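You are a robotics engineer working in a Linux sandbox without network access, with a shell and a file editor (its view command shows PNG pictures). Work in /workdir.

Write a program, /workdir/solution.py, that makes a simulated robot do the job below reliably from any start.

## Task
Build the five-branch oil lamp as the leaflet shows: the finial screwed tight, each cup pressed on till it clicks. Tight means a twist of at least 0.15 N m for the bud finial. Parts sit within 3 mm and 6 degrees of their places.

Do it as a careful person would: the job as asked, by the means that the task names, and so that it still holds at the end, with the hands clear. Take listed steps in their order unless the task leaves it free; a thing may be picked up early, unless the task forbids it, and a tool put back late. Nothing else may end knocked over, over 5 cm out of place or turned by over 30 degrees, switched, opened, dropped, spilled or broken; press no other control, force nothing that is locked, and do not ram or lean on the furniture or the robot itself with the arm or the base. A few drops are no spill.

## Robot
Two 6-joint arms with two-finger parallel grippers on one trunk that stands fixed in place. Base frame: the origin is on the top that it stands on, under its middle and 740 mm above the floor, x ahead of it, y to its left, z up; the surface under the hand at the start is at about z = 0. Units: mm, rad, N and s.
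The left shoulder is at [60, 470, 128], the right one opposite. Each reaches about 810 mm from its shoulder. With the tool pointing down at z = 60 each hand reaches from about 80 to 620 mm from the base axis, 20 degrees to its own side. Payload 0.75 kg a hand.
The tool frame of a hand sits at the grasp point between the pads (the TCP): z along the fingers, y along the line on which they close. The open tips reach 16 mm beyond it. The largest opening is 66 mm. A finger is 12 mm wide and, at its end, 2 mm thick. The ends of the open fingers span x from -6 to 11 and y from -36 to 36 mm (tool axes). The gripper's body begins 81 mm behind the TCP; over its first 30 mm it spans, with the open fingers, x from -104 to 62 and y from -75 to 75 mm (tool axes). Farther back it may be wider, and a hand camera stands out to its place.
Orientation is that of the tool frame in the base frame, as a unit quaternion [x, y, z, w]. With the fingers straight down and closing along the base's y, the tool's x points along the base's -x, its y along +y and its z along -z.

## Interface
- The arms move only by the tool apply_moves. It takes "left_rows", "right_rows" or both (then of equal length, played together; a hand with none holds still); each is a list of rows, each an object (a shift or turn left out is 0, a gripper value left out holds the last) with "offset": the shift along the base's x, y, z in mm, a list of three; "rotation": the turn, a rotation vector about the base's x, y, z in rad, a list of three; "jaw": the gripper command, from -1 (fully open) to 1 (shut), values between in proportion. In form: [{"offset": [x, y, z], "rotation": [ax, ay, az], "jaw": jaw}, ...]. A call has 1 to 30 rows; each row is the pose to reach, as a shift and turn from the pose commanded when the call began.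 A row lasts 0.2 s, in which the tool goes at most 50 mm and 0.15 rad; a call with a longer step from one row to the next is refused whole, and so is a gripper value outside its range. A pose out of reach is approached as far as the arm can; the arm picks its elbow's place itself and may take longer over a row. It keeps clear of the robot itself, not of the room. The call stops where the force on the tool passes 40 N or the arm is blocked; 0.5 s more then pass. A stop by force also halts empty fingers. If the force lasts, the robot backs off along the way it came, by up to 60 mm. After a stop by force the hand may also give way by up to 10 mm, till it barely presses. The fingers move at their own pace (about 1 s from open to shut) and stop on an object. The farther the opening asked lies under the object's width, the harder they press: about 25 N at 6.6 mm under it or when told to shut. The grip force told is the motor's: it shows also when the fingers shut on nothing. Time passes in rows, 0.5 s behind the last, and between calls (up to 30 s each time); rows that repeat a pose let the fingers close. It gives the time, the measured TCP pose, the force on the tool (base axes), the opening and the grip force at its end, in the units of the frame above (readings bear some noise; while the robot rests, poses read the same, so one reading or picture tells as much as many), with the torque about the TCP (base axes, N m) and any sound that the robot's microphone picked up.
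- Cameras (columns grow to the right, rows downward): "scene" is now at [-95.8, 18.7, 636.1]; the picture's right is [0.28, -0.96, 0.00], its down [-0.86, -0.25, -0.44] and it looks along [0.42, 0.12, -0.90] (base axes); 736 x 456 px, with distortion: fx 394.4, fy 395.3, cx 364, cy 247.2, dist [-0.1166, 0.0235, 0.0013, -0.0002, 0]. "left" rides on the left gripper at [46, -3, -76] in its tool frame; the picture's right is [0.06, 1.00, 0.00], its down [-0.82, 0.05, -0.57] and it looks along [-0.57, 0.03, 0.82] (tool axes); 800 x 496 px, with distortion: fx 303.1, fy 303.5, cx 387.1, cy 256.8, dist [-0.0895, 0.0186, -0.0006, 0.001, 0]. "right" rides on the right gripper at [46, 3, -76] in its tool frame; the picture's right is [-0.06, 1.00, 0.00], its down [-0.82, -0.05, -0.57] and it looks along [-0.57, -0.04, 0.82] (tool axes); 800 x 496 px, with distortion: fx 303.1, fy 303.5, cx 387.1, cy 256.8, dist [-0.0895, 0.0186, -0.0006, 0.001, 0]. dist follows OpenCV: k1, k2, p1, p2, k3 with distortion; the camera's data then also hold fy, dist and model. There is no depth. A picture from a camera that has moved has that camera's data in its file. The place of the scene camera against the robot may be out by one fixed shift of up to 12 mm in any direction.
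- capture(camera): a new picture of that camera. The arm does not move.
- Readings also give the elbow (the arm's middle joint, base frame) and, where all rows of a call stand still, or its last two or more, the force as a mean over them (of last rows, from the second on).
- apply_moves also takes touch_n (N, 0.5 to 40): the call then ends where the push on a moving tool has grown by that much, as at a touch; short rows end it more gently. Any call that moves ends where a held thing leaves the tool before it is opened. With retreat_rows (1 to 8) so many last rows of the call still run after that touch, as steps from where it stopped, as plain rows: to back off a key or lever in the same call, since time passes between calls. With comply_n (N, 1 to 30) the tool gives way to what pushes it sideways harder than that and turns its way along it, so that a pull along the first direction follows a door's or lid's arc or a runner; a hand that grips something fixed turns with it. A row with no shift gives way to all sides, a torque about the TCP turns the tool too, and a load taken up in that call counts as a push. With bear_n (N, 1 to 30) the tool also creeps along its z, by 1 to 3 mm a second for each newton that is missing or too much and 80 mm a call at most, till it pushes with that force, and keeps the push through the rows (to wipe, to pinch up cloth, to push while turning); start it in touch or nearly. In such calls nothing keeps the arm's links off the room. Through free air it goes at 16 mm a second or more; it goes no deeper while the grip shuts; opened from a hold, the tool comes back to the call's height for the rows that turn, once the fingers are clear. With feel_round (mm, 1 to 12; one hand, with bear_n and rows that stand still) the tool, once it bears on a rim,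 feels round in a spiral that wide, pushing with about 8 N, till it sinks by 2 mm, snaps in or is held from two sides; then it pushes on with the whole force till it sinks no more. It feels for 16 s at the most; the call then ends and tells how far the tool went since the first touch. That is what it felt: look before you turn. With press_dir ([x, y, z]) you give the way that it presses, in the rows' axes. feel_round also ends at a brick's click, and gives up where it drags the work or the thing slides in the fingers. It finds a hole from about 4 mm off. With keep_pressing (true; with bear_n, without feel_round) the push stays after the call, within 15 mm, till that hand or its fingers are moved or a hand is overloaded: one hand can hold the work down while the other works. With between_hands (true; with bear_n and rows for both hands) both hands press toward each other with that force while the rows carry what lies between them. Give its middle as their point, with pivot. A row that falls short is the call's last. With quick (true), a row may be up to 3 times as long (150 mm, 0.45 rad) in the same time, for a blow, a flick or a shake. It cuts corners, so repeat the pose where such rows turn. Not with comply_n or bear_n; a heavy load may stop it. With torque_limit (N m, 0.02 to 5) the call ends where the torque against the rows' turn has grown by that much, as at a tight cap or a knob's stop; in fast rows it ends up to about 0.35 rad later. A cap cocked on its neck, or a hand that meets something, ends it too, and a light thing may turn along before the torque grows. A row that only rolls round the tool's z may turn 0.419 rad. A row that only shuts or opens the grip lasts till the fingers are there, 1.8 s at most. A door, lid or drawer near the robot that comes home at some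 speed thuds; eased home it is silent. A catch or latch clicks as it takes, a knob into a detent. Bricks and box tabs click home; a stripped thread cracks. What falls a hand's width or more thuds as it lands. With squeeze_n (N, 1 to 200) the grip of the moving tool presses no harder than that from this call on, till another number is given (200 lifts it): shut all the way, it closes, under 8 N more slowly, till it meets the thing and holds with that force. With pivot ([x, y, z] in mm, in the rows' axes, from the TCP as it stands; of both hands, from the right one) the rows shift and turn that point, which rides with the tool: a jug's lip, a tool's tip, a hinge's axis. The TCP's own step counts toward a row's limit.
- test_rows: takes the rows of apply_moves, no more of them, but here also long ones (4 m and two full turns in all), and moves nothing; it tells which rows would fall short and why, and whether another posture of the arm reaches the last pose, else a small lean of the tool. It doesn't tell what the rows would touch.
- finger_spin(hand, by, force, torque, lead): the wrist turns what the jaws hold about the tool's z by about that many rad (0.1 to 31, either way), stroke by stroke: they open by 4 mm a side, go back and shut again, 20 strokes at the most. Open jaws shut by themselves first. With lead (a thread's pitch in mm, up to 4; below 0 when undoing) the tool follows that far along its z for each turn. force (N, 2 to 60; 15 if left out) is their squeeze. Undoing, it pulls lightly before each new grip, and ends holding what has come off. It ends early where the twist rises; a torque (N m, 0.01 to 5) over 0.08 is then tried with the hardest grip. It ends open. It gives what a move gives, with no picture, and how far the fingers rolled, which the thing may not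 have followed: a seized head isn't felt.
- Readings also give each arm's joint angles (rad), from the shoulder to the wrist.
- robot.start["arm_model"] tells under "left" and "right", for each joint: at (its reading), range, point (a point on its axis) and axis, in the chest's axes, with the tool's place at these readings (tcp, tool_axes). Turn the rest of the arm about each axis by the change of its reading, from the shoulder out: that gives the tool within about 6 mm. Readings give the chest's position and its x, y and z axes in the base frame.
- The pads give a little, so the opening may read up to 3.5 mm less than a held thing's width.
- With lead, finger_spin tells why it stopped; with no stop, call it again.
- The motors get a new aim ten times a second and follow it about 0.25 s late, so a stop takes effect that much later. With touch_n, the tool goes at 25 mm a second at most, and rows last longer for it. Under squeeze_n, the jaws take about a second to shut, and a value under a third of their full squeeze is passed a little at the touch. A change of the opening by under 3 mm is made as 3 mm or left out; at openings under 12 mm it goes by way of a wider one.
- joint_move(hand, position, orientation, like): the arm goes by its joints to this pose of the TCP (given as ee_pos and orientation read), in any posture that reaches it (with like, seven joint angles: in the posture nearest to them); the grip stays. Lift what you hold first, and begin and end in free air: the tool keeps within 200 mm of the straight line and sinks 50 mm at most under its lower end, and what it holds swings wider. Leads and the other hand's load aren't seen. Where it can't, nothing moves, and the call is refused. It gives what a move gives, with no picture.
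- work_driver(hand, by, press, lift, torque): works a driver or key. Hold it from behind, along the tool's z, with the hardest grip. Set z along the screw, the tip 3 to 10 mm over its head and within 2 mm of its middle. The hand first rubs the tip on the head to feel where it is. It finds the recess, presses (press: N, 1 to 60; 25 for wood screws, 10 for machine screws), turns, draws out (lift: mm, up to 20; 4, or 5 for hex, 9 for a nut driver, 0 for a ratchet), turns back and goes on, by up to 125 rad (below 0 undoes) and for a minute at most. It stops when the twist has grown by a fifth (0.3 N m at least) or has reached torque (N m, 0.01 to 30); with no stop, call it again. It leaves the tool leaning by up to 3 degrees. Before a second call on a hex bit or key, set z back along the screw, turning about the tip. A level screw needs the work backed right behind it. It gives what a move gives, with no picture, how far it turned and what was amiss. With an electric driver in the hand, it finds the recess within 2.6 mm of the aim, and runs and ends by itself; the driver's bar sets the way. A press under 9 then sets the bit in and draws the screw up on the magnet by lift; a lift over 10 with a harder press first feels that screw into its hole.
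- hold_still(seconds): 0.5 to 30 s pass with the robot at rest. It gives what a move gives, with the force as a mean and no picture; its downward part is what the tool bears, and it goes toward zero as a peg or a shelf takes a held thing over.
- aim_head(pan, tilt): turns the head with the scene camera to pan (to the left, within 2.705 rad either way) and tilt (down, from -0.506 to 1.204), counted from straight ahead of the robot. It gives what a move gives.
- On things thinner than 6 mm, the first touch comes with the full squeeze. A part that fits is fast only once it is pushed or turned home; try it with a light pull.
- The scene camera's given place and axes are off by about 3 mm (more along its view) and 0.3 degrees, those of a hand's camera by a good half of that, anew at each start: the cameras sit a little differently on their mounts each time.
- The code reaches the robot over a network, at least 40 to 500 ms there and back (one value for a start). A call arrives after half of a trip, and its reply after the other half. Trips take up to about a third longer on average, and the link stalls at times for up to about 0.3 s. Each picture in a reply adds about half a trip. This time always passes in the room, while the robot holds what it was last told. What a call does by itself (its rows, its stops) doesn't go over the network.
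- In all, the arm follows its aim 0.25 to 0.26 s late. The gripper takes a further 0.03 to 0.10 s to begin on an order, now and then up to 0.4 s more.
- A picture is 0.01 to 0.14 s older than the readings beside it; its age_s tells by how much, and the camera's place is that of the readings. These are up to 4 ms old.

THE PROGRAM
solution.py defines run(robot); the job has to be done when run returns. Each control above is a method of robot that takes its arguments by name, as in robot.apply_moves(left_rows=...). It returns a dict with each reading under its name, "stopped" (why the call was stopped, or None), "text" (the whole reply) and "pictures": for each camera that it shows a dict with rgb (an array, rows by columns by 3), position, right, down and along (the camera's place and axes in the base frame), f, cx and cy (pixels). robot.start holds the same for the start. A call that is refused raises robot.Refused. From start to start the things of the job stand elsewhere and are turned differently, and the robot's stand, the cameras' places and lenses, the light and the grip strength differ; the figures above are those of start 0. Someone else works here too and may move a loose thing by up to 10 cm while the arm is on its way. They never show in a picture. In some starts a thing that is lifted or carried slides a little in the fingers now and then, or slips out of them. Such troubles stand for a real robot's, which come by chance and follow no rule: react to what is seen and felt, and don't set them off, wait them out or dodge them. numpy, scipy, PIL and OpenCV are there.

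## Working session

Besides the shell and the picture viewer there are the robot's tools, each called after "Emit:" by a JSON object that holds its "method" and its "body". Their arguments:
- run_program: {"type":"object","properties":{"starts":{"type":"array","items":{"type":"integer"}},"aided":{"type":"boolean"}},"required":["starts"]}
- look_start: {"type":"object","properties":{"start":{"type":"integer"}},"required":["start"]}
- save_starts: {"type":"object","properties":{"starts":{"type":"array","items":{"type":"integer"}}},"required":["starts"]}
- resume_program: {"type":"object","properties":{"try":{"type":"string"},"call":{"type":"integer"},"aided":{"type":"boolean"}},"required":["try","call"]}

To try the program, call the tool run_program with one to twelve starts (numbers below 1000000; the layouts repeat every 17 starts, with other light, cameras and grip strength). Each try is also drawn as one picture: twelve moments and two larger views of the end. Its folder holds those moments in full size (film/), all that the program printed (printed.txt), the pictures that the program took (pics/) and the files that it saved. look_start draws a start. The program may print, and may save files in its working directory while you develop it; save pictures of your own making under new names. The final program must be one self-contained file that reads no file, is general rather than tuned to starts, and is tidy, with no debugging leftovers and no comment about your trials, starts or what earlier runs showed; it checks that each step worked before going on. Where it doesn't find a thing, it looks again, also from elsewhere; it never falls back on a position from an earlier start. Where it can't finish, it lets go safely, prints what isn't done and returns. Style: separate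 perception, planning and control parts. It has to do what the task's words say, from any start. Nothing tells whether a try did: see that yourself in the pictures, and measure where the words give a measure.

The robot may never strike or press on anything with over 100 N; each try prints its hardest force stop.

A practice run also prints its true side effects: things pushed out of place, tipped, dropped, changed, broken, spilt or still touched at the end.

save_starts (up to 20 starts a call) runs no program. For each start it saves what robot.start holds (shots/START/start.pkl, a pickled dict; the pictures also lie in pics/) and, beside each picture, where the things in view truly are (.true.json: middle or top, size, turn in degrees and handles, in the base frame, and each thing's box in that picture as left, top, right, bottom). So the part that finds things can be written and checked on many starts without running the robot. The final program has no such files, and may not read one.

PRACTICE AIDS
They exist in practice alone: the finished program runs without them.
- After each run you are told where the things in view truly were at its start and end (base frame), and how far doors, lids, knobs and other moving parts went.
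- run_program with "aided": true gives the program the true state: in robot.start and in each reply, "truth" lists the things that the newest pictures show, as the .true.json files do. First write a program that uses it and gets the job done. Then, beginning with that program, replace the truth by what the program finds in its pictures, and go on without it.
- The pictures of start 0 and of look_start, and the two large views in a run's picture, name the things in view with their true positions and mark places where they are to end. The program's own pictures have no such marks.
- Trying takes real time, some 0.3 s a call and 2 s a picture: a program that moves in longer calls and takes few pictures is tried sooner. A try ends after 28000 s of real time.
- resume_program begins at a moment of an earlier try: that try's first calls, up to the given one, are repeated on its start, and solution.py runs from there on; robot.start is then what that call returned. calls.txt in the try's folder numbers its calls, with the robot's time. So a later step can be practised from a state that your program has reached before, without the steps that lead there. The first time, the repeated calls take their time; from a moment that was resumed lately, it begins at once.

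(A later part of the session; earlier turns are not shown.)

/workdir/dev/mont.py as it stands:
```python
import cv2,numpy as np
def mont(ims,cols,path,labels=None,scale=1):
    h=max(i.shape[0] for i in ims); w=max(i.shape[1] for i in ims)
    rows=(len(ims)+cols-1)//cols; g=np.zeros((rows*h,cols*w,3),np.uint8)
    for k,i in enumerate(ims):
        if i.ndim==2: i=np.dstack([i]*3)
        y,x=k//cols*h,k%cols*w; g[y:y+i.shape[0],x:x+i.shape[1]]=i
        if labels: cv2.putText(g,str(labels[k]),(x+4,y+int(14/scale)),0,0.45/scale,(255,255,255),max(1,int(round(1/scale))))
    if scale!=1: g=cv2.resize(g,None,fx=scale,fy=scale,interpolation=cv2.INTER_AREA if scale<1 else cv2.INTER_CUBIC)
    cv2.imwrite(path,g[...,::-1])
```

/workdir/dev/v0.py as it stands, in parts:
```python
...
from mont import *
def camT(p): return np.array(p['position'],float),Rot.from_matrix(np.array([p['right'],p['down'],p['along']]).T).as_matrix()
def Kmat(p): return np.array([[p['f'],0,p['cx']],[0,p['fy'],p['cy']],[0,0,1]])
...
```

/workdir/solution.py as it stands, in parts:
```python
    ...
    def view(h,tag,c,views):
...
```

View /workdir/tmp/a.png

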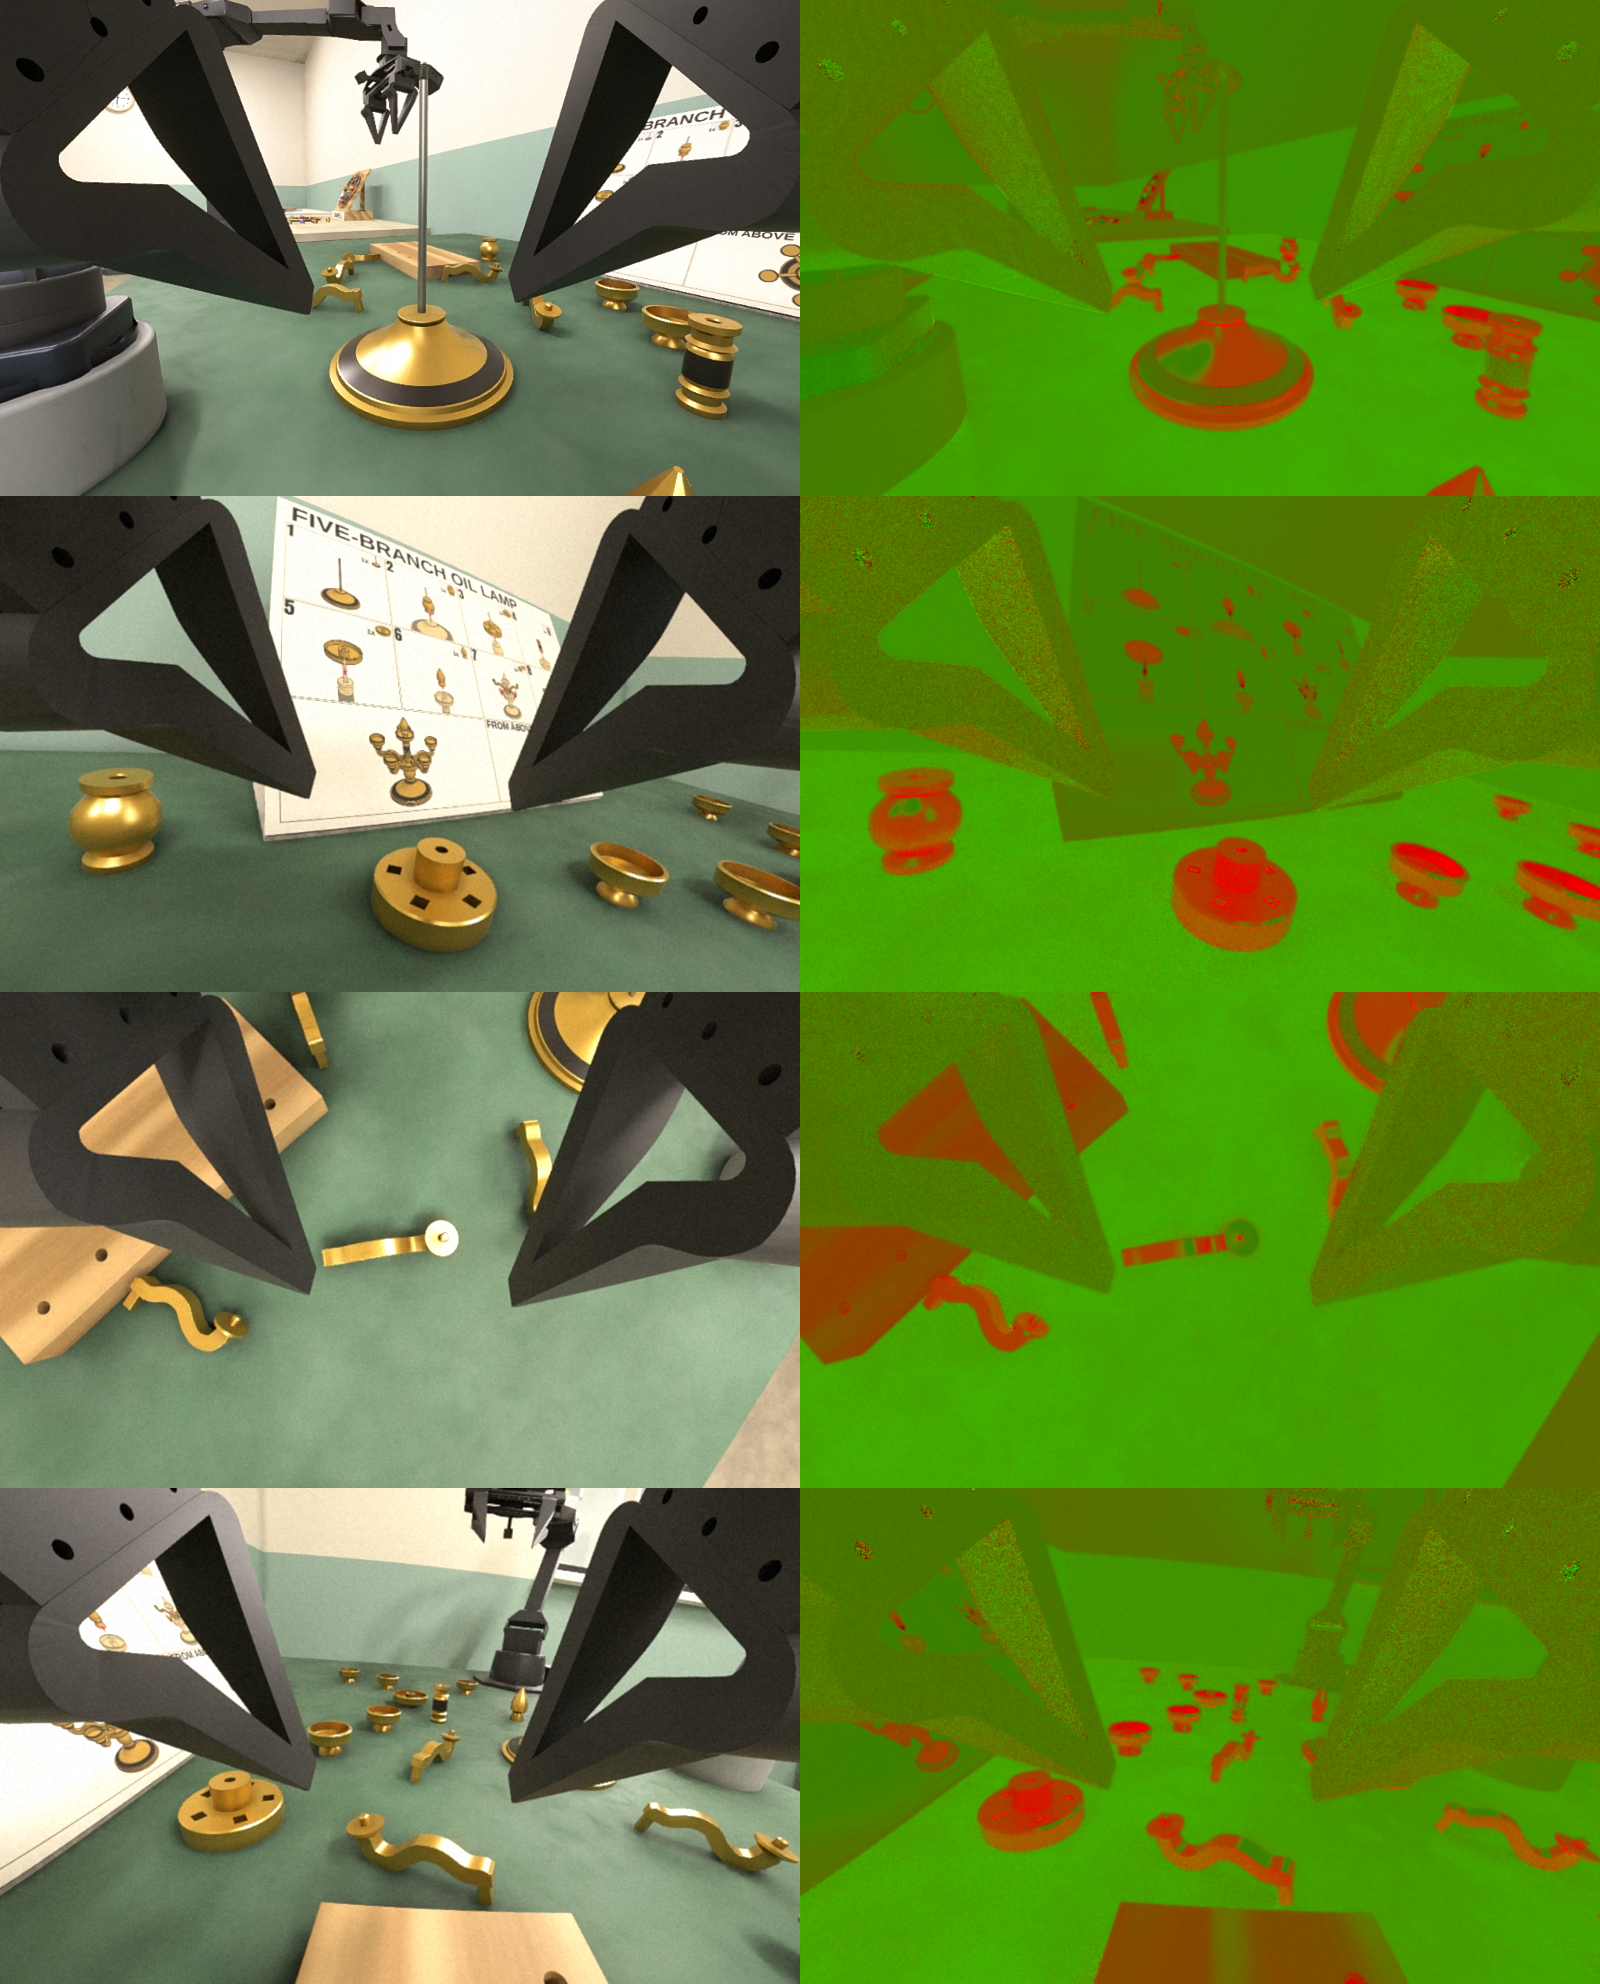

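```bash
cd /workdir; mkdir -p src; cat > src/10_geometry.py <<'E'
import cv2
import numpy as np
from scipy.spatial.transform import Rotation

# ======================================================================================
# Geometry: poses are 4 x 4 matrices; twists are (shift, rotation vector). mm and rad.
# ======================================================================================

UP = np.array([0.0, 0.0, 1.0])
norm = np.linalg.norm


def unit(v):
    return v / np.maximum(norm(v, axis=-1, keepdims=True), 1e-9)


def wrap(angle):
    return (angle + np.pi) % (2 * np.pi) - np.pi


def heading(v):
    return np.arctan2(v[1], v[0])


def from_twist(twist):
    pose = np.eye(4)
    pose[:3, :3] = cv2.Rodrigues(np.array(twist[3:], float))[0]
    pose[:3, 3] = twist[:3]
    return pose


def to_twist(pose):
    return np.r_[pose[:3, 3], Rotation.from_matrix(pose[:3, :3]).as_rotvec()]


def shift(x=0.0, y=0.0, z=0.0):
    return from_twist([x, y, z, 0, 0, 0])


def turn(x=0.0, y=0.0, z=0.0):
    return from_twist([0, 0, 0, x, y, z])


def inverse(pose):
    result = np.eye(4)
    result[:3, :3] = pose[:3, :3].T
    result[:3, 3] = -pose[:3, 3] @ pose[:3, :3]
    return result


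def apply(pose, points):
    return np.asarray(points, float) @ pose[:3, :3].T + pose[:3, 3]


def difference(goal, pose):
    """The shift and the turn, both in base axes, that lead from pose to goal."""
    return np.r_[goal[:3, 3] - pose[:3, 3], to_twist(goal @ inverse(pose))[3:]]


def displaced(pose, step):
    """The pose after a shift and a turn about its own origin, both in base axes."""
    result = from_twist(step)
    result[:3, :3] = result[:3, :3] @ pose[:3, :3]
    result[:3, 3] += pose[:3, 3]
    return result


def lean(pose):
    return np.arccos(np.clip(pose[2, 2], -1, 1))


def adjoint(pose):
    """Carries twists from the pose's own frame into the frame that it is given in."""
    axes = pose[:3, :3]
    return np.block([[axes, np.cross(pose[:3, 3], axes.T).T], [np.zeros((3, 3)), axes]])


class Frame:
    """A pose that may ride on another frame."""

    def __init__(self, pose, parent=None):
        self.pose, self.parent = pose, parent

    @property
    def world(self):
        return self.pose if self.parent is None else self.parent.world @ self.pose

    def chain(self):
        return [self] + ([] if self.parent is None else self.parent.chain())

    def attach(self, parent, world=None):
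        world = self.world if world is None else world
        self.pose = world if parent is None else inverse(parent.world) @ world
        self.parent = parent

    def doubt(self, shifts, turns, about=None):
        """Columns of twists, one standard deviation each, along the axes of a world pose."""
        sigma = np.r_[np.broadcast_to(shifts, 3), np.broadcast_to(turns, 3)]
        columns = np.diag(sigma)[:, sigma > 0]
        return columns if about is None else adjoint(inverse(self.world) @ about) @ columns
E
cat > src/20_solids.py <<'E'
# ======================================================================================
# Shapes: what the parts look like and what room they take
# ======================================================================================

PLAIN, BRASS, DARK = range(3)  # edge kinds: any contrast, brass outline, dark on its outer side
CREASE = np.cos(np.radians(38))


class Solid:
    """A body made from a flat, counter-clockwise outline."""

    CELL, BORDER = 0.25, 2.0

    def __init__(self, outline, dark=(), brass=True):
        self.outline = np.array(outline, float)
        self.brass = brass
        self.sides = np.roll(self.outline, -1, 0) - self.outline
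        self.normals = unit(self.sides[:, ::-1] * [1, -1])
        self.before = np.roll(self.normals, 1, 0)
        self.convex = (self.before * self.sides).sum(1) < 0
        self.sharp = (self.before * self.normals).sum(1) < CREASE
        self.dark = np.isin(np.arange(len(self.outline)), dark)
        self.low, self.high = self.outline.min(0), self.outline.max(0)
        cells = (self.outline - self.low + self.BORDER) / self.CELL
        size = np.int32(cells.max(0) + self.BORDER / self.CELL) + 2
        inside = cv2.fillPoly(np.zeros(size[::-1], np.uint8), [np.int32(cells * 16)], 1, shift=4)
        self.field = self.CELL * (cv2.distanceTransform(1 - inside, cv2.DIST_L2, 5)
                                  - cv2.distanceTransform(inside, cv2.DIST_L2, 5) + inside)

    def flat_distance(self, a, b):
        near_a, near_b = (np.clip(v, low - self.BORDER, high + self.BORDER)
                          for v, low, high in zip((a, b), self.low, self.high))
        column, row = (np.int32((v - low + self.BORDER) / self.CELL + 0.5)
                       for v, low in zip((near_a, near_b), self.low))
        return self.field[row, column] + np.hypot(a - near_a, b - near_b)

    def along_sides(self, spacing):
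        """Evenly spaced points of the outline and the side that each lies on."""
        ends = np.cumsum(norm(self.sides, axis=1))
        way = np.arange(min(spacing, ends[-1]) / 2, ends[-1], spacing)
        side = np.searchsorted(ends, way)
        corners = self.outline[side] + self.sides[side]
        return corners - unit(self.sides[side]) * (ends[side] - way)[:, None], side

    def corner_edges(self, eye, points, tangents, first, second, sharp, convex, shade):
        """Of edges between two faces, those that can show: points, tangents, outsides, kinds."""
        front = [((eye - points) * n).sum(1) > 0 for n in (first, second)]
        contour = (front[0] != front[1]) & convex
        keep = contour | (front[0] & front[1] & (sharp | (shade != 0)))
        outside = np.where(front[0][:, None], np.cross(first, tangents), np.cross(tangents, second))
        border = ~contour & (shade != 0)
        outside[border] *= shade[border, None]
        kinds = np.where(border, DARK, np.where(contour & self.brass & (shade == 0), BRASS, PLAIN))
        return points[keep], tangents[keep], outside[keep], kinds[keep]


class Lathe(Solid):
    """An outline of (radius, z) turned about the upright axis through (x, 0)."""

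    def __init__(self, outline, x=0.0, **looks):
        super().__init__(outline, **looks)
        self.centre = np.array([x, 0.0, 0.0])
        radius = self.high[0]
        self.box = self.centre + [[-radius, -radius, self.low[1]], [radius, radius, self.high[1]]]

    def distance(self, points):
        radius = np.hypot(points[..., 0] - self.centre[0], points[..., 1])
        return self.flat_distance(np.maximum(radius, 1.0), points[..., 2])

    @staticmethod
    def spun(flat, angles):
        return np.c_[flat[:, 0] * np.cos(angles), flat[:, 0] * np.sin(angles), flat[:, 1]]

    @staticmethod
    def rings(radii, spacing):
        counts = np.int32(np.ceil(np.pi * radii / spacing)) * 2
        angles = np.concatenate([np.linspace(0, 2 * np.pi, n, endpoint=False) for n in counts])
        return np.repeat(np.arange(len(radii)), counts), angles

    def surface(self, spacing):
        flat = np.r_[self.along_sides(spacing)[0], self.outline[self.sharp & self.convex]]
        ring, angles = self.rings(flat[:, 0], spacing)
        return self.spun(flat[ring], angles) + self.centre

    def edges(self, eye, spacing):
        ring, angles = self.rings(self.outline[:, 0], spacing)
        shade = np.int32(self.dark) - np.roll(self.dark, 1)
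        found = [self.corner_edges(
            eye, self.spun(self.outline[ring], angles) + self.centre,
            np.c_[-np.sin(angles), np.cos(angles), 0 * angles],
            self.spun(self.before[ring], angles), self.spun(self.normals[ring], angles),
            self.sharp[ring], self.convex[ring], shade[ring])]
        flat, side = self.along_sides(spacing)
        eye = eye - self.centre
        across, upward = self.normals[side].T
        grazing = (flat[:, 0] - upward * (eye[2] - flat[:, 1]) / np.maximum(across, 1e-6)) \
            / max(norm(eye[:2]), 1e-6)
        keep = (across > 0.05) & (abs(grazing) < 0.95)
        flat, side = flat[keep], side[keep]
        for sign in (-1, 1):
            angles = heading(eye) + sign * np.arccos(grazing[keep])
            found.append((self.spun(flat, angles) + self.centre,
                          self.spun(unit(self.sides[side]), angles),
                          self.spun(self.normals[side], angles),
                          np.where(self.brass & ~self.dark[side], BRASS, PLAIN)))
        return found


class Prism(Solid):
    """An outline of (x, z) drawn out to both sides along y."""

    def __init__(self, outline, half, **looks):
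        super().__init__(outline, **looks)
        self.half = half
        self.box = np.array([[self.low[0], -half, self.low[1]], [self.high[0], half, self.high[1]]])

    def distance(self, points):
        flat = self.flat_distance(points[..., 0], points[..., 2])
        deep = abs(points[..., 1]) - self.half
        return np.where((flat > 0) & (deep > 0), np.hypot(flat, deep), np.maximum(flat, deep))

    @staticmethod
    def raised(flat, y=0.0):
        return np.c_[flat[:, 0], np.broadcast_to(y, len(flat)), flat[:, 1]]

    def surface(self, spacing):
        flat = np.r_[self.along_sides(spacing)[0], self.outline[self.sharp & self.convex]]
        layers = np.linspace(-self.half, self.half, int(2 * self.half / spacing) + 2)
        return np.concatenate([self.raised(flat, y) for y in layers])

    def edges(self, eye, spacing):
        flat, side = self.along_sides(spacing)
        every, found = np.ones(len(side), bool), []
        for sign in (-1, 1):
            wall, face = self.raised(self.normals[side]), self.raised(0 * flat, sign)
            found.append(self.corner_edges(eye, self.raised(flat, sign * self.half),
                                           np.cross(face, wall), wall, face, every, every, 0 * side))
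        count = int(np.ceil(2 * self.half / spacing))
        corner = np.repeat(np.arange(len(self.outline)), count)
        y = np.tile(((np.arange(count) + 0.5) * 2 / count - 1) * self.half, len(self.outline))
        found.append(self.corner_edges(
            eye, self.raised(self.outline[corner], y), self.raised(0 * self.outline[corner], 1),
            self.raised(self.before[corner]), self.raised(self.normals[corner]),
            self.sharp[corner], self.convex[corner], 0 * corner))
        return found


class Shape:
    """Solids, and the dark mouths of square sockets in a face that looks up."""

    def __init__(self, name, solids, sockets=(), socket_width=0.0):
        self.name, self.solids = name, solids
        self.sockets, self.socket_width = sockets, socket_width
        self.points = np.concatenate([solid.surface(5.0) for solid in solids])
        self.low, self.high = self.points.min(0), self.points.max(0)
        self.middle = (self.low + self.high) / 2
        self.radius = norm(self.points - self.middle, axis=1).max()

    def distance(self, points):
        return np.min([solid.distance(points) for solid in self.solids], axis=0)

    def edges(self, eye, spacing):
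        found = [edges for solid in self.solids for edges in solid.edges(eye, spacing)]
        count = int(np.ceil(1.5 * self.socket_width / spacing))
        rim = np.c_[np.full(count, 0.5), np.linspace(-0.45, 0.45, count + 2)[1:-1], np.zeros(count)]
        for socket in self.sockets:
            if eye[2] > socket[2, 3]:
                for quarter in range(4):
                    side = socket @ turn(z=quarter * np.pi / 2)
                    found.append((apply(side, rim * self.socket_width), np.tile(side[:3, 1], (count, 1)),
                                  np.tile(-side[:3, 0], (count, 1)), np.full(count, DARK)))
        return [np.concatenate(column) for column in zip(*found)]

    def hides(self, eye, points, margin=-0.3):
        """Which of the lines of sight from the eye to the points pass through the shape."""
        hidden = np.zeros(len(points), bool)
        rays = unit(eye - points)
        rays[rays == 0] = 1e-9
        for solid in self.solids:
            box = solid.box + [[-margin], [margin]]
            cuts = (box[:, None] - points) / rays
            near = np.maximum(cuts.min(0).max(1), 0)
            far = np.minimum(cuts.max(0).min(1), norm(eye - points, axis=1))
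            hit = np.flatnonzero((far > near) & ~hidden)
            if len(hit):
                steps = np.linspace(near[hit], far[hit], min(int((far - near)[hit].max()) + 3, 48)).T
                samples = points[hit, None] + steps[..., None] * rays[hit, None]
                hidden[hit] = solid.distance(samples).min(1) < margin
        return hidden


class Body(Frame):
    """A shape at a pose."""

    def __init__(self, shape, pose, parent=None):
        super().__init__(pose, parent)
        self.shape = shape

    @property
    def middle(self):
        return apply(self.world, self.shape.middle)

    @property
    def points(self):
        return apply(self.world, self.shape.points)

    def distance(self, points):
        return self.shape.distance(apply(inverse(self.world), points))
E
cat > src/40_vision.py <<'E'
# ======================================================================================
# Perception, part 1: fitting shapes to the edges in pictures
# ======================================================================================


def sample(image, columns, rows):
    return cv2.remap(image, np.float32(columns), np.float32(rows), cv2.INTER_LINEAR,
                     borderMode=cv2.BORDER_REPLICATE)


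def saturate(value, knee):
    return value ** 2 / (value ** 2 + knee ** 2)


def camera_pose(picture):
    pose = shift(*picture["position"])
    axes = np.array([picture["right"], picture["down"], picture["along"]]).T
    pose[:3, :3] = Rotation.from_matrix(axes).as_matrix()
    return pose


class View(Frame):
    """A picture and the pose of its camera. Screens are bodies that only block the sight."""

    def __init__(self, picture, pose, parent=None):
        super().__init__(pose, parent)
        self.focal = np.array([picture["f"], picture.get("fy", picture["f"])])
        self.centre = np.array([picture["cx"], picture["cy"]])
        self.distortion = np.array(picture.get("dist", np.zeros(5)), float)
        self.rgb = np.asarray(picture["rgb"])
        self.size = np.array(self.rgb.shape[1::-1])
        self.screens = []
        red, green, blue = cv2.split(cv2.GaussianBlur(np.float32(self.rgb), (0, 0), 0.55))
        chroma = cv2.GaussianBlur(red - (green + blue) / 2, (0, 0), 0.6)
        luma = 0.3 * red + 0.59 * green + 0.11 * blue
        glare = 0.25 * np.clip((red - 235) / 18, 0, 1)
        warmth = np.clip(2 * chroma / (red + green + blue + 20) + glare, -0.05, 0.3)
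        self.channels = cv2.merge([luma, chroma, warmth])
        self.slopes = {}

    def to_pixels(self, local):
        k1, k2, p1, p2, k3 = self.distortion
        x, y = np.moveaxis(local[..., :2] / np.maximum(local[..., 2:], 1.0), -1, 0)
        r2 = np.minimum(x * x + y * y, 4.0)
        radial = 1 + r2 * (k1 + r2 * (k2 + r2 * k3))
        bent = np.stack([x * radial + 2 * p1 * x * y + p2 * (r2 + 2 * x * x),
                         y * radial + p1 * (r2 + 2 * y * y) + 2 * p2 * x * y], -1)
        return bent * self.focal + self.centre

    def project(self, points):
        return self.to_pixels(apply(inverse(self.world), points))

    def shows(self, points, border=4):
        local = apply(inverse(self.world), points)
        pixels = self.to_pixels(local)
        inside = ((pixels > border) & (pixels < self.size - 1 - border)).all(-1)
        return inside & (local[..., 2] > 0.4 * norm(local, axis=-1))

    def rays(self, pixels):
        matrix = np.array([[self.focal[0], 0, self.centre[0]], [0, self.focal[1], self.centre[1]], [0, 0, 1]])
        flat = cv2.undistortPoints(np.float64(pixels).reshape(-1, 1, 2), matrix, self.distortion)[:, 0]
        return np.c_[flat, np.ones(len(flat))] @ self.world[:3, :3].T

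    def on_level(self, pixels, z):
        eye, rays = self.world[:3, 3], self.rays(pixels)
        return eye + rays * ((z - eye[2]) / np.minimum(rays[:, 2:], -1e-3))

    def slope(self, blur):
        """Gradients of log brightness and of warmth, scaled to the height of a step."""
        if blur not in self.slopes:
            image = cv2.merge([np.log(self.channels[..., 0] + 20), self.channels[..., 2]])
            image = cv2.GaussianBlur(image, (0, 0), blur)
            gain = 2.5 * np.hypot(blur, 1) / 8
            self.slopes[blur] = np.dstack([cv2.Sobel(image, cv2.CV_32F, dx, 1 - dx, scale=gain) for dx in (1, 0)])
        return self.slopes[blur]

    def hidden(self, points, bodies):
        eye = self.world[:3, 3]
        hidden = np.zeros(len(points), bool)
        rays = unit(points - eye)
        for body in list(bodies) + self.screens:
            toward = body.middle - eye
            near = np.flatnonzero(~hidden & (norm(np.cross(rays, toward), axis=1) < body.shape.radius + 3))
            if len(near):
                back = inverse(body.world)
                margin = 1.2 if body in self.screens else -0.3
                hidden[near] = body.shape.hides(apply(back, eye), apply(back, points[near]), margin)
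        return hidden


class Outline:
    """The pieces of edge by which one body should show in one view."""

    SPACING = 3.0

    def __init__(self, view, body, scenery):
        self.view, self.body = view, body
        eye = apply(inverse(body.world), view.world[:3, 3])
        spacing = max(self.SPACING * norm(eye - body.shape.middle) / view.focal[0], 0.7)
        points, tangents, outsides, kinds = body.shape.edges(eye, spacing)
        world = apply(body.world, points)
        pixels = view.project(world)
        along, outward = (view.project(apply(body.world, points + 0.1 * v)) - pixels for v in (tangents, outsides))
        normals = unit(along)[:, ::-1] * [1, -1]
        normals *= np.where((normals * outward).sum(1) < 0, -1, 1)[:, None]
        lengths = np.minimum(norm(along, axis=1) * 10 * spacing / self.SPACING, 1.5)
        keep = np.flatnonzero(view.shows(world) & (lengths > 0.15))
        keep = keep[~view.hidden(world[keep], scenery)]
        self.points, self.normals, self.kinds, self.lengths = points[keep], normals[keep], kinds[keep], lengths[keep]
        self.targets = self.trust = None

    def pixels(self):
        return self.view.project(apply(self.body.world, self.points))

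    def motion(self, unknowns):
        """How the pixels move with each unknown: an array of pieces x 2 x unknowns."""
        world = apply(self.body.world, self.points)
        flow = np.moveaxis(self.view.project(world[:, None] + 0.01 * np.eye(3))
                           - self.view.project(world)[:, None], 1, 2) / 0.01
        blocks = []
        for frame, doubt in unknowns:
            sign = (frame in self.body.chain()) - (frame in self.view.chain())
            if sign:
                pose = frame.world
                local = flow @ pose[:3, :3]
                lever = apply(inverse(pose), world)[:, None]
                blocks.append(sign * np.concatenate([local, np.cross(lever, local)], 2) @ doubt)
            else:
                blocks.append(np.zeros((len(world), 2, doubt.shape[1])))
        return np.concatenate(blocks, 2)

    def match(self, reach):
        """Picks for each piece the likeliest edge of the picture along its normal."""
        pixels = self.pixels()
        offsets = np.arange(-2 * reach - 2.5, 2 * reach + 2.6, 0.5)
        line = pixels[:, None] + offsets[:, None] * self.normals[:, None]
        aside = (self.normals[:, ::-1] * [1, -1])[:, None]
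        profile = sum(sample(self.view.channels, *np.moveaxis(line + k * aside, -1, 0)) for k in (-1, 0, 1)) / 3
        slope = profile[:, 5:-3] - profile[:, 3:-5]
        strength = np.hypot(slope[..., 0], 1.3 * slope[..., 1])
        level = (profile[:, 8:, 0] + profile[:, :-8, 0]) / 2 + 20
        quality = saturate(strength / level, 0.07)
        cooling = np.clip((profile[:, :-8, 2] - profile[:, 8:, 2]) / 0.14, 0, 1)
        kinds, offsets = self.kinds[:, None], offsets[4:-4]
        quality *= np.where(kinds == BRASS, 0.35 + 0.65 * cooling, np.where(kinds == DARK, slope[..., 0] < 0, 0.6))
        peak = np.zeros(strength.shape, bool)
        peak[:, 1:-1] = (strength[:, 1:-1] > strength[:, :-2]) & (strength[:, 1:-1] >= strength[:, 2:])
        quality *= peak
        best = np.clip((quality * np.exp(-0.5 * (offsets / reach) ** 2)).argmax(1), 1, len(offsets) - 2)
        piece = np.arange(len(best))
        before, at, after = (strength[piece, best + k] for k in (-1, 0, 1))
        fine = np.clip(0.25 * (after - before) / np.maximum(2 * at - before - after, 1e-6), -0.25, 0.25)
        self.targets = pixels + (offsets[best] + fine)[:, None] * self.normals
        self.trust = quality[piece, best]

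    def misses(self):
        return ((self.targets - self.pixels()) * self.normals).sum(1)

    def confirmed(self):
        """The length of outline, in pieces, that lies on edges of the picture."""
        return (self.lengths * np.minimum(self.trust / 0.15, 1) * (abs(self.misses()) < 1.0)).sum()

    def scores(self, pixels, pieces, blur):
        """How well each of many placings (rows of pixels) of the given pieces meets edges."""
        slope = sample(self.view.slope(blur), pixels[..., 0], pixels[..., 1])
        normals, kinds = np.float32(self.normals[pieces]), self.kinds[pieces]
        light = slope[..., 0] * normals[:, 0] + slope[..., 2] * normals[:, 1]
        warm = np.maximum(-slope[..., 1] * normals[:, 0] - slope[..., 3] * normals[:, 1], 0)
        light = np.where(kinds == DARK, np.maximum(-light, 0), abs(light))
        lengths = self.lengths[pieces]
        return (light / (light + 0.3)) @ (lengths * np.where(kinds == DARK, 1.3, 0.45)) \
            + (warm / (warm + 0.15)) @ (lengths * (kinds == BRASS))


class Fit:
    """Moves the unknown frames, within their doubts, till the bodies lie on the pictures' edges."""

    PIXEL_NOISE = 0.9

    def __init__(self, views, bodies, unknowns, scenery=()):
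        self.views, self.bodies, self.unknowns = views, list(bodies), list(unknowns)
        self.scenery = self.bodies + [body for body in scenery if body not in self.bodies]
        self.origins = [frame.pose for frame, _ in self.unknowns]
        self.bounds = np.cumsum([0] + [doubt.shape[1] for _, doubt in self.unknowns])
        self.state = np.zeros(self.bounds[-1])
        self.information = np.eye(len(self.state))
        self.outlines = []

    def place(self, state):
        self.state = state
        for (frame, doubt), origin, first in zip(self.unknowns, self.origins, self.bounds):
            frame.pose = origin @ from_twist(doubt @ state[first:first + doubt.shape[1]])

    def undo(self):
        self.place(0 * self.state)

    def draw(self):
        outlines = [Outline(view, body, self.scenery) for view in self.views for body in self.bodies
                    if view.shows(body.points[::7]).any()]
        self.outlines = [outline for outline in outlines if len(outline.points) > 3]

    def search(self, tries=900, pieces=260):
        """A coarse random search over the doubts that narrows round the best placings."""
        self.draw()
        if not self.outlines:
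            return self
        random = np.random.default_rng(0)
        share = min(1.0, pieces / sum(len(outline.points) for outline in self.outlines))
        picks = [random.permutation(len(o.points))[:max(int(share * len(o.points)), 2)] for o in self.outlines]
        bases = [np.float32(o.pixels()[pick]) for o, pick in zip(self.outlines, picks)]
        motions = [np.float32(o.motion(self.unknowns)[pick]) for o, pick in zip(self.outlines, picks)]
        flat = np.concatenate(motions).reshape(-1, len(self.state))
        moved = max(np.count_nonzero(abs(flat).sum(1)) / 2, 1)
        power, axes = np.linalg.eigh(flat.T @ flat / moved)
        pixels_per_sigma = np.sqrt(np.maximum(power, 1e-9))
        best = np.zeros((1, len(self.state)))
        for blur, scatter, count, kept in ((4, 1e9, tries, 24), (4, 4, 400, 16), (2, 2.5, 400, 10),
                                           (2, 1.5, 300, 6), (1, 0.9, 300, 4), (1, 0.5, 200, 1)):
            if pixels_per_sigma.max() < 0.6 * blur:
                continue
            noise = random.normal(size=(count, len(self.state))) * np.minimum(scatter / pixels_per_sigma, 1.2)
            steps = np.r_[best, 0 * best[:1], best[np.arange(count) % len(best)]
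                          + noise * (pixels_per_sigma > 0.4 * blur) @ axes.T]
            score = -0.35 * ((self.state + steps) ** 2).sum(1)
            for outline, pick, base, motion in zip(self.outlines, picks, bases, motions):
                pixels = base + (np.float32(steps) @ motion.reshape(-1, len(self.state)).T).reshape(len(steps), -1, 2)
                score = score + outline.scores(pixels, pick, blur)
            best = steps[np.argsort(-score)[:kept]]
        self.place(self.state + best[0])
        return self

    def refine(self, reaches=((3.0, 2.0), (1.5, 1.0))):
        """Robust least squares on matched edges; the outlines are redrawn for each group."""
        for group in reaches:
            self.draw()
            if not self.outlines:
                break
            rows = np.concatenate([np.einsum("na,nak->nk", o.normals, o.motion(self.unknowns)) for o in self.outlines])
            for reach in group:
                for outline in self.outlines:
                    outline.match(reach)
                misses = np.concatenate([o.misses() for o in self.outlines])
                trust = np.concatenate([o.trust * o.lengths for o in self.outlines]) / self.PIXEL_NOISE ** 2
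                step = 0 * self.state
                for scale in (0.8, 0.5, 0.4, 0.4):
                    weights = trust / (1 + ((misses - rows @ step) / (scale * reach)) ** 2)
                    self.information = rows.T @ (rows * weights[:, None]) + np.eye(len(step))
                    step = np.linalg.solve(self.information, rows.T @ (weights * misses) - self.state)
                self.place(self.state + step)
        return self

    def solve(self, **search):
        return self.search(**search).refine()

    def support(self, body=None, view=None):
        """The share of the expected outline that was found, and its length in pieces."""
        chosen = [o for o in self.outlines if body in (None, o.body) and view in (None, o.view)]
        found = sum(outline.confirmed() for outline in chosen)
        return found / max(sum(outline.lengths.sum() for outline in chosen), 1.0), found
E
cat > dev/models0.py <<'E'
M=dict(
foot=dict(o=[(0,0),(62,0),(62,4),(58,5),(56.5,9),(54.5,10.5),(42,16.5),(28,25),(18,33),(14,36),(16,38),(16,40),(0,40)],dark=(5,)),
bulb=dict(o=[(3.4,0),(14,0),(14,3),(10,7),(15,13),(17.5,18),(18,22),(17.3,27),(14.5,33),(10,38),(14,41),(14,44),(3.4,44)],dark=(12,)),
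hub=dict(o=[(3.4,0),(31,0),(31,15),(30,16),(12,16),(12,31),(3.4,31)],dark=(6,)),
banded=dict(o=[(3.4,0),(11.5,0),(11.5,3),(9,6),(9,10),(11.5,12),(10.5,15),(10.5,18),(10.5,34),(10.5,37),(11.5,40),(9,42),(9,46),(11.5,49),(11.5,52),(3.4,52)],dark=(7,15)),
bowl=dict(o=[(3.4,0),(11,0),(11,2),(9,4),(28,11),(28,20),(28.5,21),(27.5,22),(26,22),(26,14),(8,9),(8,22),(3.4,22)],dark=(12,)),
finial=dict(o=[(0,0),(11,0),(11,3),(8,10),(10,14),(12.5,29),(1,52),(0,52)],dark=()),
cup=dict(o=[(0,0),(11,0),(11,2),(7,7),(21,15),(21,24),(21.5,25),(20.5,26),(19,26),(19,17),(0,12)],dark=()),
)
E
cat > dev/core.py <<'E'
import glob,os,pickle,sys,time,json
sys.path.insert(0,'/workdir/dev')
for f in sorted(glob.glob('/workdir/src/*.py')): exec(compile(open(f).read(),f,'exec'))
from mont import mont
np.set_printoptions(precision=2,suppress=True,linewidth=170)
def overlay(view,outlines,k=2,box=None,flip=True):
    im=cv2.resize(view.rgb,None,fx=k,fy=k,interpolation=cv2.INTER_CUBIC)
    for o in outlines:
        if o.view is not view: continue
        ok=(abs(o.misses())<1)&(o.trust>0.08) if o.targets is not None else np.ones(len(o.points),bool)
        for u,g,kind in zip(o.pixels(),ok,o.kinds):
            cv2.circle(im,tuple(np.int32(((u+.5)*k-.5)*16)),18,[(0,255,255),(0,0,255),(0,255,0)][kind] if g else (255,0,0),-1,cv2.LINE_AA,4)
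    if box is not None:
        x0,y0,x1,y1=np.int32(np.maximum(box,0)*k); im=im[y0:y1,x0:x1]
    return im[::-1,::-1] if flip else im
def zoom(view,outlines,pts,size=400,pad=12,flip=True):
    u=view.project(pts); u=np.clip(u,0,view.size); c=(u.min(0)+u.max(0))/2; r=(u.max(0)-u.min(0)).max()/2+pad
    k=size/(2*r); im=cv2.warpAffine(view.rgb,np.array([[k,0,size/2-k*c[0]],[0,k,size/2-k*c[1]]]),(size,size),flags=cv2.INTER_CUBIC)
    for o in outlines:
        if o.view is not view: continue
        ok=(abs(o.misses())<1)&(o.trust>0.08) if o.targets is not None else np.ones(len(o.points),bool)
        for p,g,kind in zip(o.pixels(),ok,o.kinds):
            cv2.circle(im,tuple(np.int32(((p-c)*k+size/2)*16)),16,[(0,255,255),(0,0,255),(0,255,0)][kind] if g else (255,0,0),-1,cv2.LINE_AA,4)
    return np.ascontiguousarray(im[::-1,::-1]) if flip else im
E
cat > dev/cal1.py <<'E'
from core import *
from models0 import M
NAME={'lamp foot':'foot','bulb stem':'bulb','five-hole hub':'hub','banded stem':'banded','top bowl':'bowl','bud finial':'finial','wick cup':'cup'}
def shapes(M,sr=23,sw=6.6):
    S={}
    for n,m in M.items():
        so=[Lathe(m['o'],dark=m['dark'])];k={}
        if n=='foot': so.append(Lathe([(0,m['o'][-1][1]),(3,m['o'][-1][1]),(3,199),(2,200),(0,200)],brass=False))
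        if n=='hub': k=dict(sockets=[turn(z=i*2*np.pi/5)@shift(sr,0,m['o'][4][1]) for i in range(5)],socket_width=sw)
        S[n]=Shape(n,so,**k)
    return S
if __name__=='__main__':
    S=shapes(M); L=pickle.load(open('/workdir/runs/003_start6/log.pkl','rb')); ims=[];out=[]
    for i,l in enumerate(L):
        h=l['cam'];T=shift(*l['state'][h+'_ee_pos']);T[:3,:3]=Rotation.from_quat(l['state'][h+'_orientation']).as_matrix()
        hand=Frame(T); v=View(l['pic'],inverse(T)@camera_pose(l['pic']),hand)
        B=[Body(S[NAME[t['name']]],shift(*t['centre'][:2])@turn(z=np.radians(t['yaw']))) for t in l['truth'] if t['name'] in NAME]
        t=time.time(); f=Fit([v],B,[(hand,hand.doubt(4,[.04,.04,.08]))]).solve(tries=3000).refine()
        print(i,l['tag'],to_twist(inverse(T)@hand.pose)*[1,1,1,57.3,57.3,57.3],np.array(f.support()),round(time.time()-t,2)); out.append(hand.pose)
        if i in (7,9,12,18,19,22): ims.append(overlay(v,f.outlines,1))
    mont(ims,2,'/workdir/tmp/a.png'); pickle.dump(out,open('/workdir/tmp/poses1.pkl','wb'))
E
cd dev; python3 cal1.py
```

```text
0 cup [-2.31 -6.02  1.03  2.9   0.7  -2.97] [   0.54 1017.57] 0.29
1 cup [-2.1  -7.08 -1.39  3.99  1.22 -1.1 ] [  0.5  459.08] 0.15
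2 cup [ 0.13  5.87  2.62 -0.57  0.33 -4.1 ] [  0.73 490.79] 0.13
3 finial [-0.18  3.64  3.11 -0.43  0.97 -4.21] [  0.59 870.66] 0.25
4 finial [-1.84 -5.17  1.86  3.27  0.82 -2.27] [   0.59 1039.12] 0.32
5 finial [-2.65 -5.06  0.65  3.91  1.02 -0.02] [   0.54 1100.85] 0.29
6 bowl [-0.18  4.42  2.85 -0.94  0.87 -3.92] [   0.63 1079.99] 0.23
7 bowl [-2.   -3.25  0.59  2.85  1.02 -2.29] [   0.56 1355.53] 0.22
8 bowl [-1.39 -2.05  0.57  3.93  0.59  0.36] [   0.63 1277.78] 0.21
9 banded [ 0.72  8.38  6.41 -1.95  1.72 -3.61] [   0.57 1077.84] 0.28
10 banded [-1.67 -2.59  2.    3.49  0.75 -2.01] [   0.62 1430.04] 0.32
11 banded [-2.09 -1.65  1.28  3.8   0.82  0.71] [   0.57 1318.99] 0.22
12 foot [-4.49  4.4   2.62 -0.01 -1.03 -4.01] [  0.61 940.08] 0.19
13 rod [-2.4   0.21  3.32  1.55 -0.87 -3.4 ] [  0.85 791.67] 0.16
14 rod [-1.35  1.91  0.64  0.89  1.1  -3.4 ] [  0.82 302.15] 0.11
15 rod [-5.77  1.78 -0.28  0.68  1.5  -2.69] [  0.8  279.08] 0.1
16 bulb [-1.66 15.81 -4.62 -1.34 -0.9  -9.3 ] [  0.7  342.62] 0.1
17 bulb [-1.82 -0.93 -4.02  5.52 -0.   -5.3 ] [  0.54 358.7 ] 0.11
18 hub [-1.25 17.22 -4.7  -0.71 -0.96 -8.91] [  0.73 970.87] 0.17
19 hub [ 0.27  0.39 -3.    5.62 -0.86 -4.27] [  0.54 881.74] 0.23
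20 branch [-2.13 14.42 -5.9  -1.37 -0.37 -9.19] [  0.62 797.97] 0.24
21 branch [ 0.43 -1.81 -2.13  5.35 -0.86 -5.59] [   0.58 1149.64] 0.22
22 branch [ 1.27 -1.19 -0.96  5.93 -0.77 -1.34] [   0.52 1088.12] 0.26
23 branch [ -3.7    6.84 -10.83  -2.17  -5.05  -6.47] [  0.66 971.98] 0.24
24 side [-0.78 -5.53 -1.68  5.09 -0.86 -6.32] [  0.51 536.13] 0.21
25 side [0. 0. 0. 0. 0. 0.] [0. 0.] 0.0
26 branch [ 1.52 -6.88 -1.82  4.89 -0.93 -6.28] [  0.63 894.61] 0.22
27 branch [11.51  5.12 -2.72  4.16 -2.95 -0.84] [  0.31 141.62] 0.16
28 branch [10.25  6.42 -1.86  0.3   3.05 -7.69] [  0.52 664.93] 0.23
29 branch [-2.75 -1.81 -2.37  5.79 -6.4  -2.08] [ 0.19 66.92] 0.12
30 branch [-7.33 -2.77 -0.44  0.26 -5.41 -6.15] [  0.53 700.76] 0.17
```

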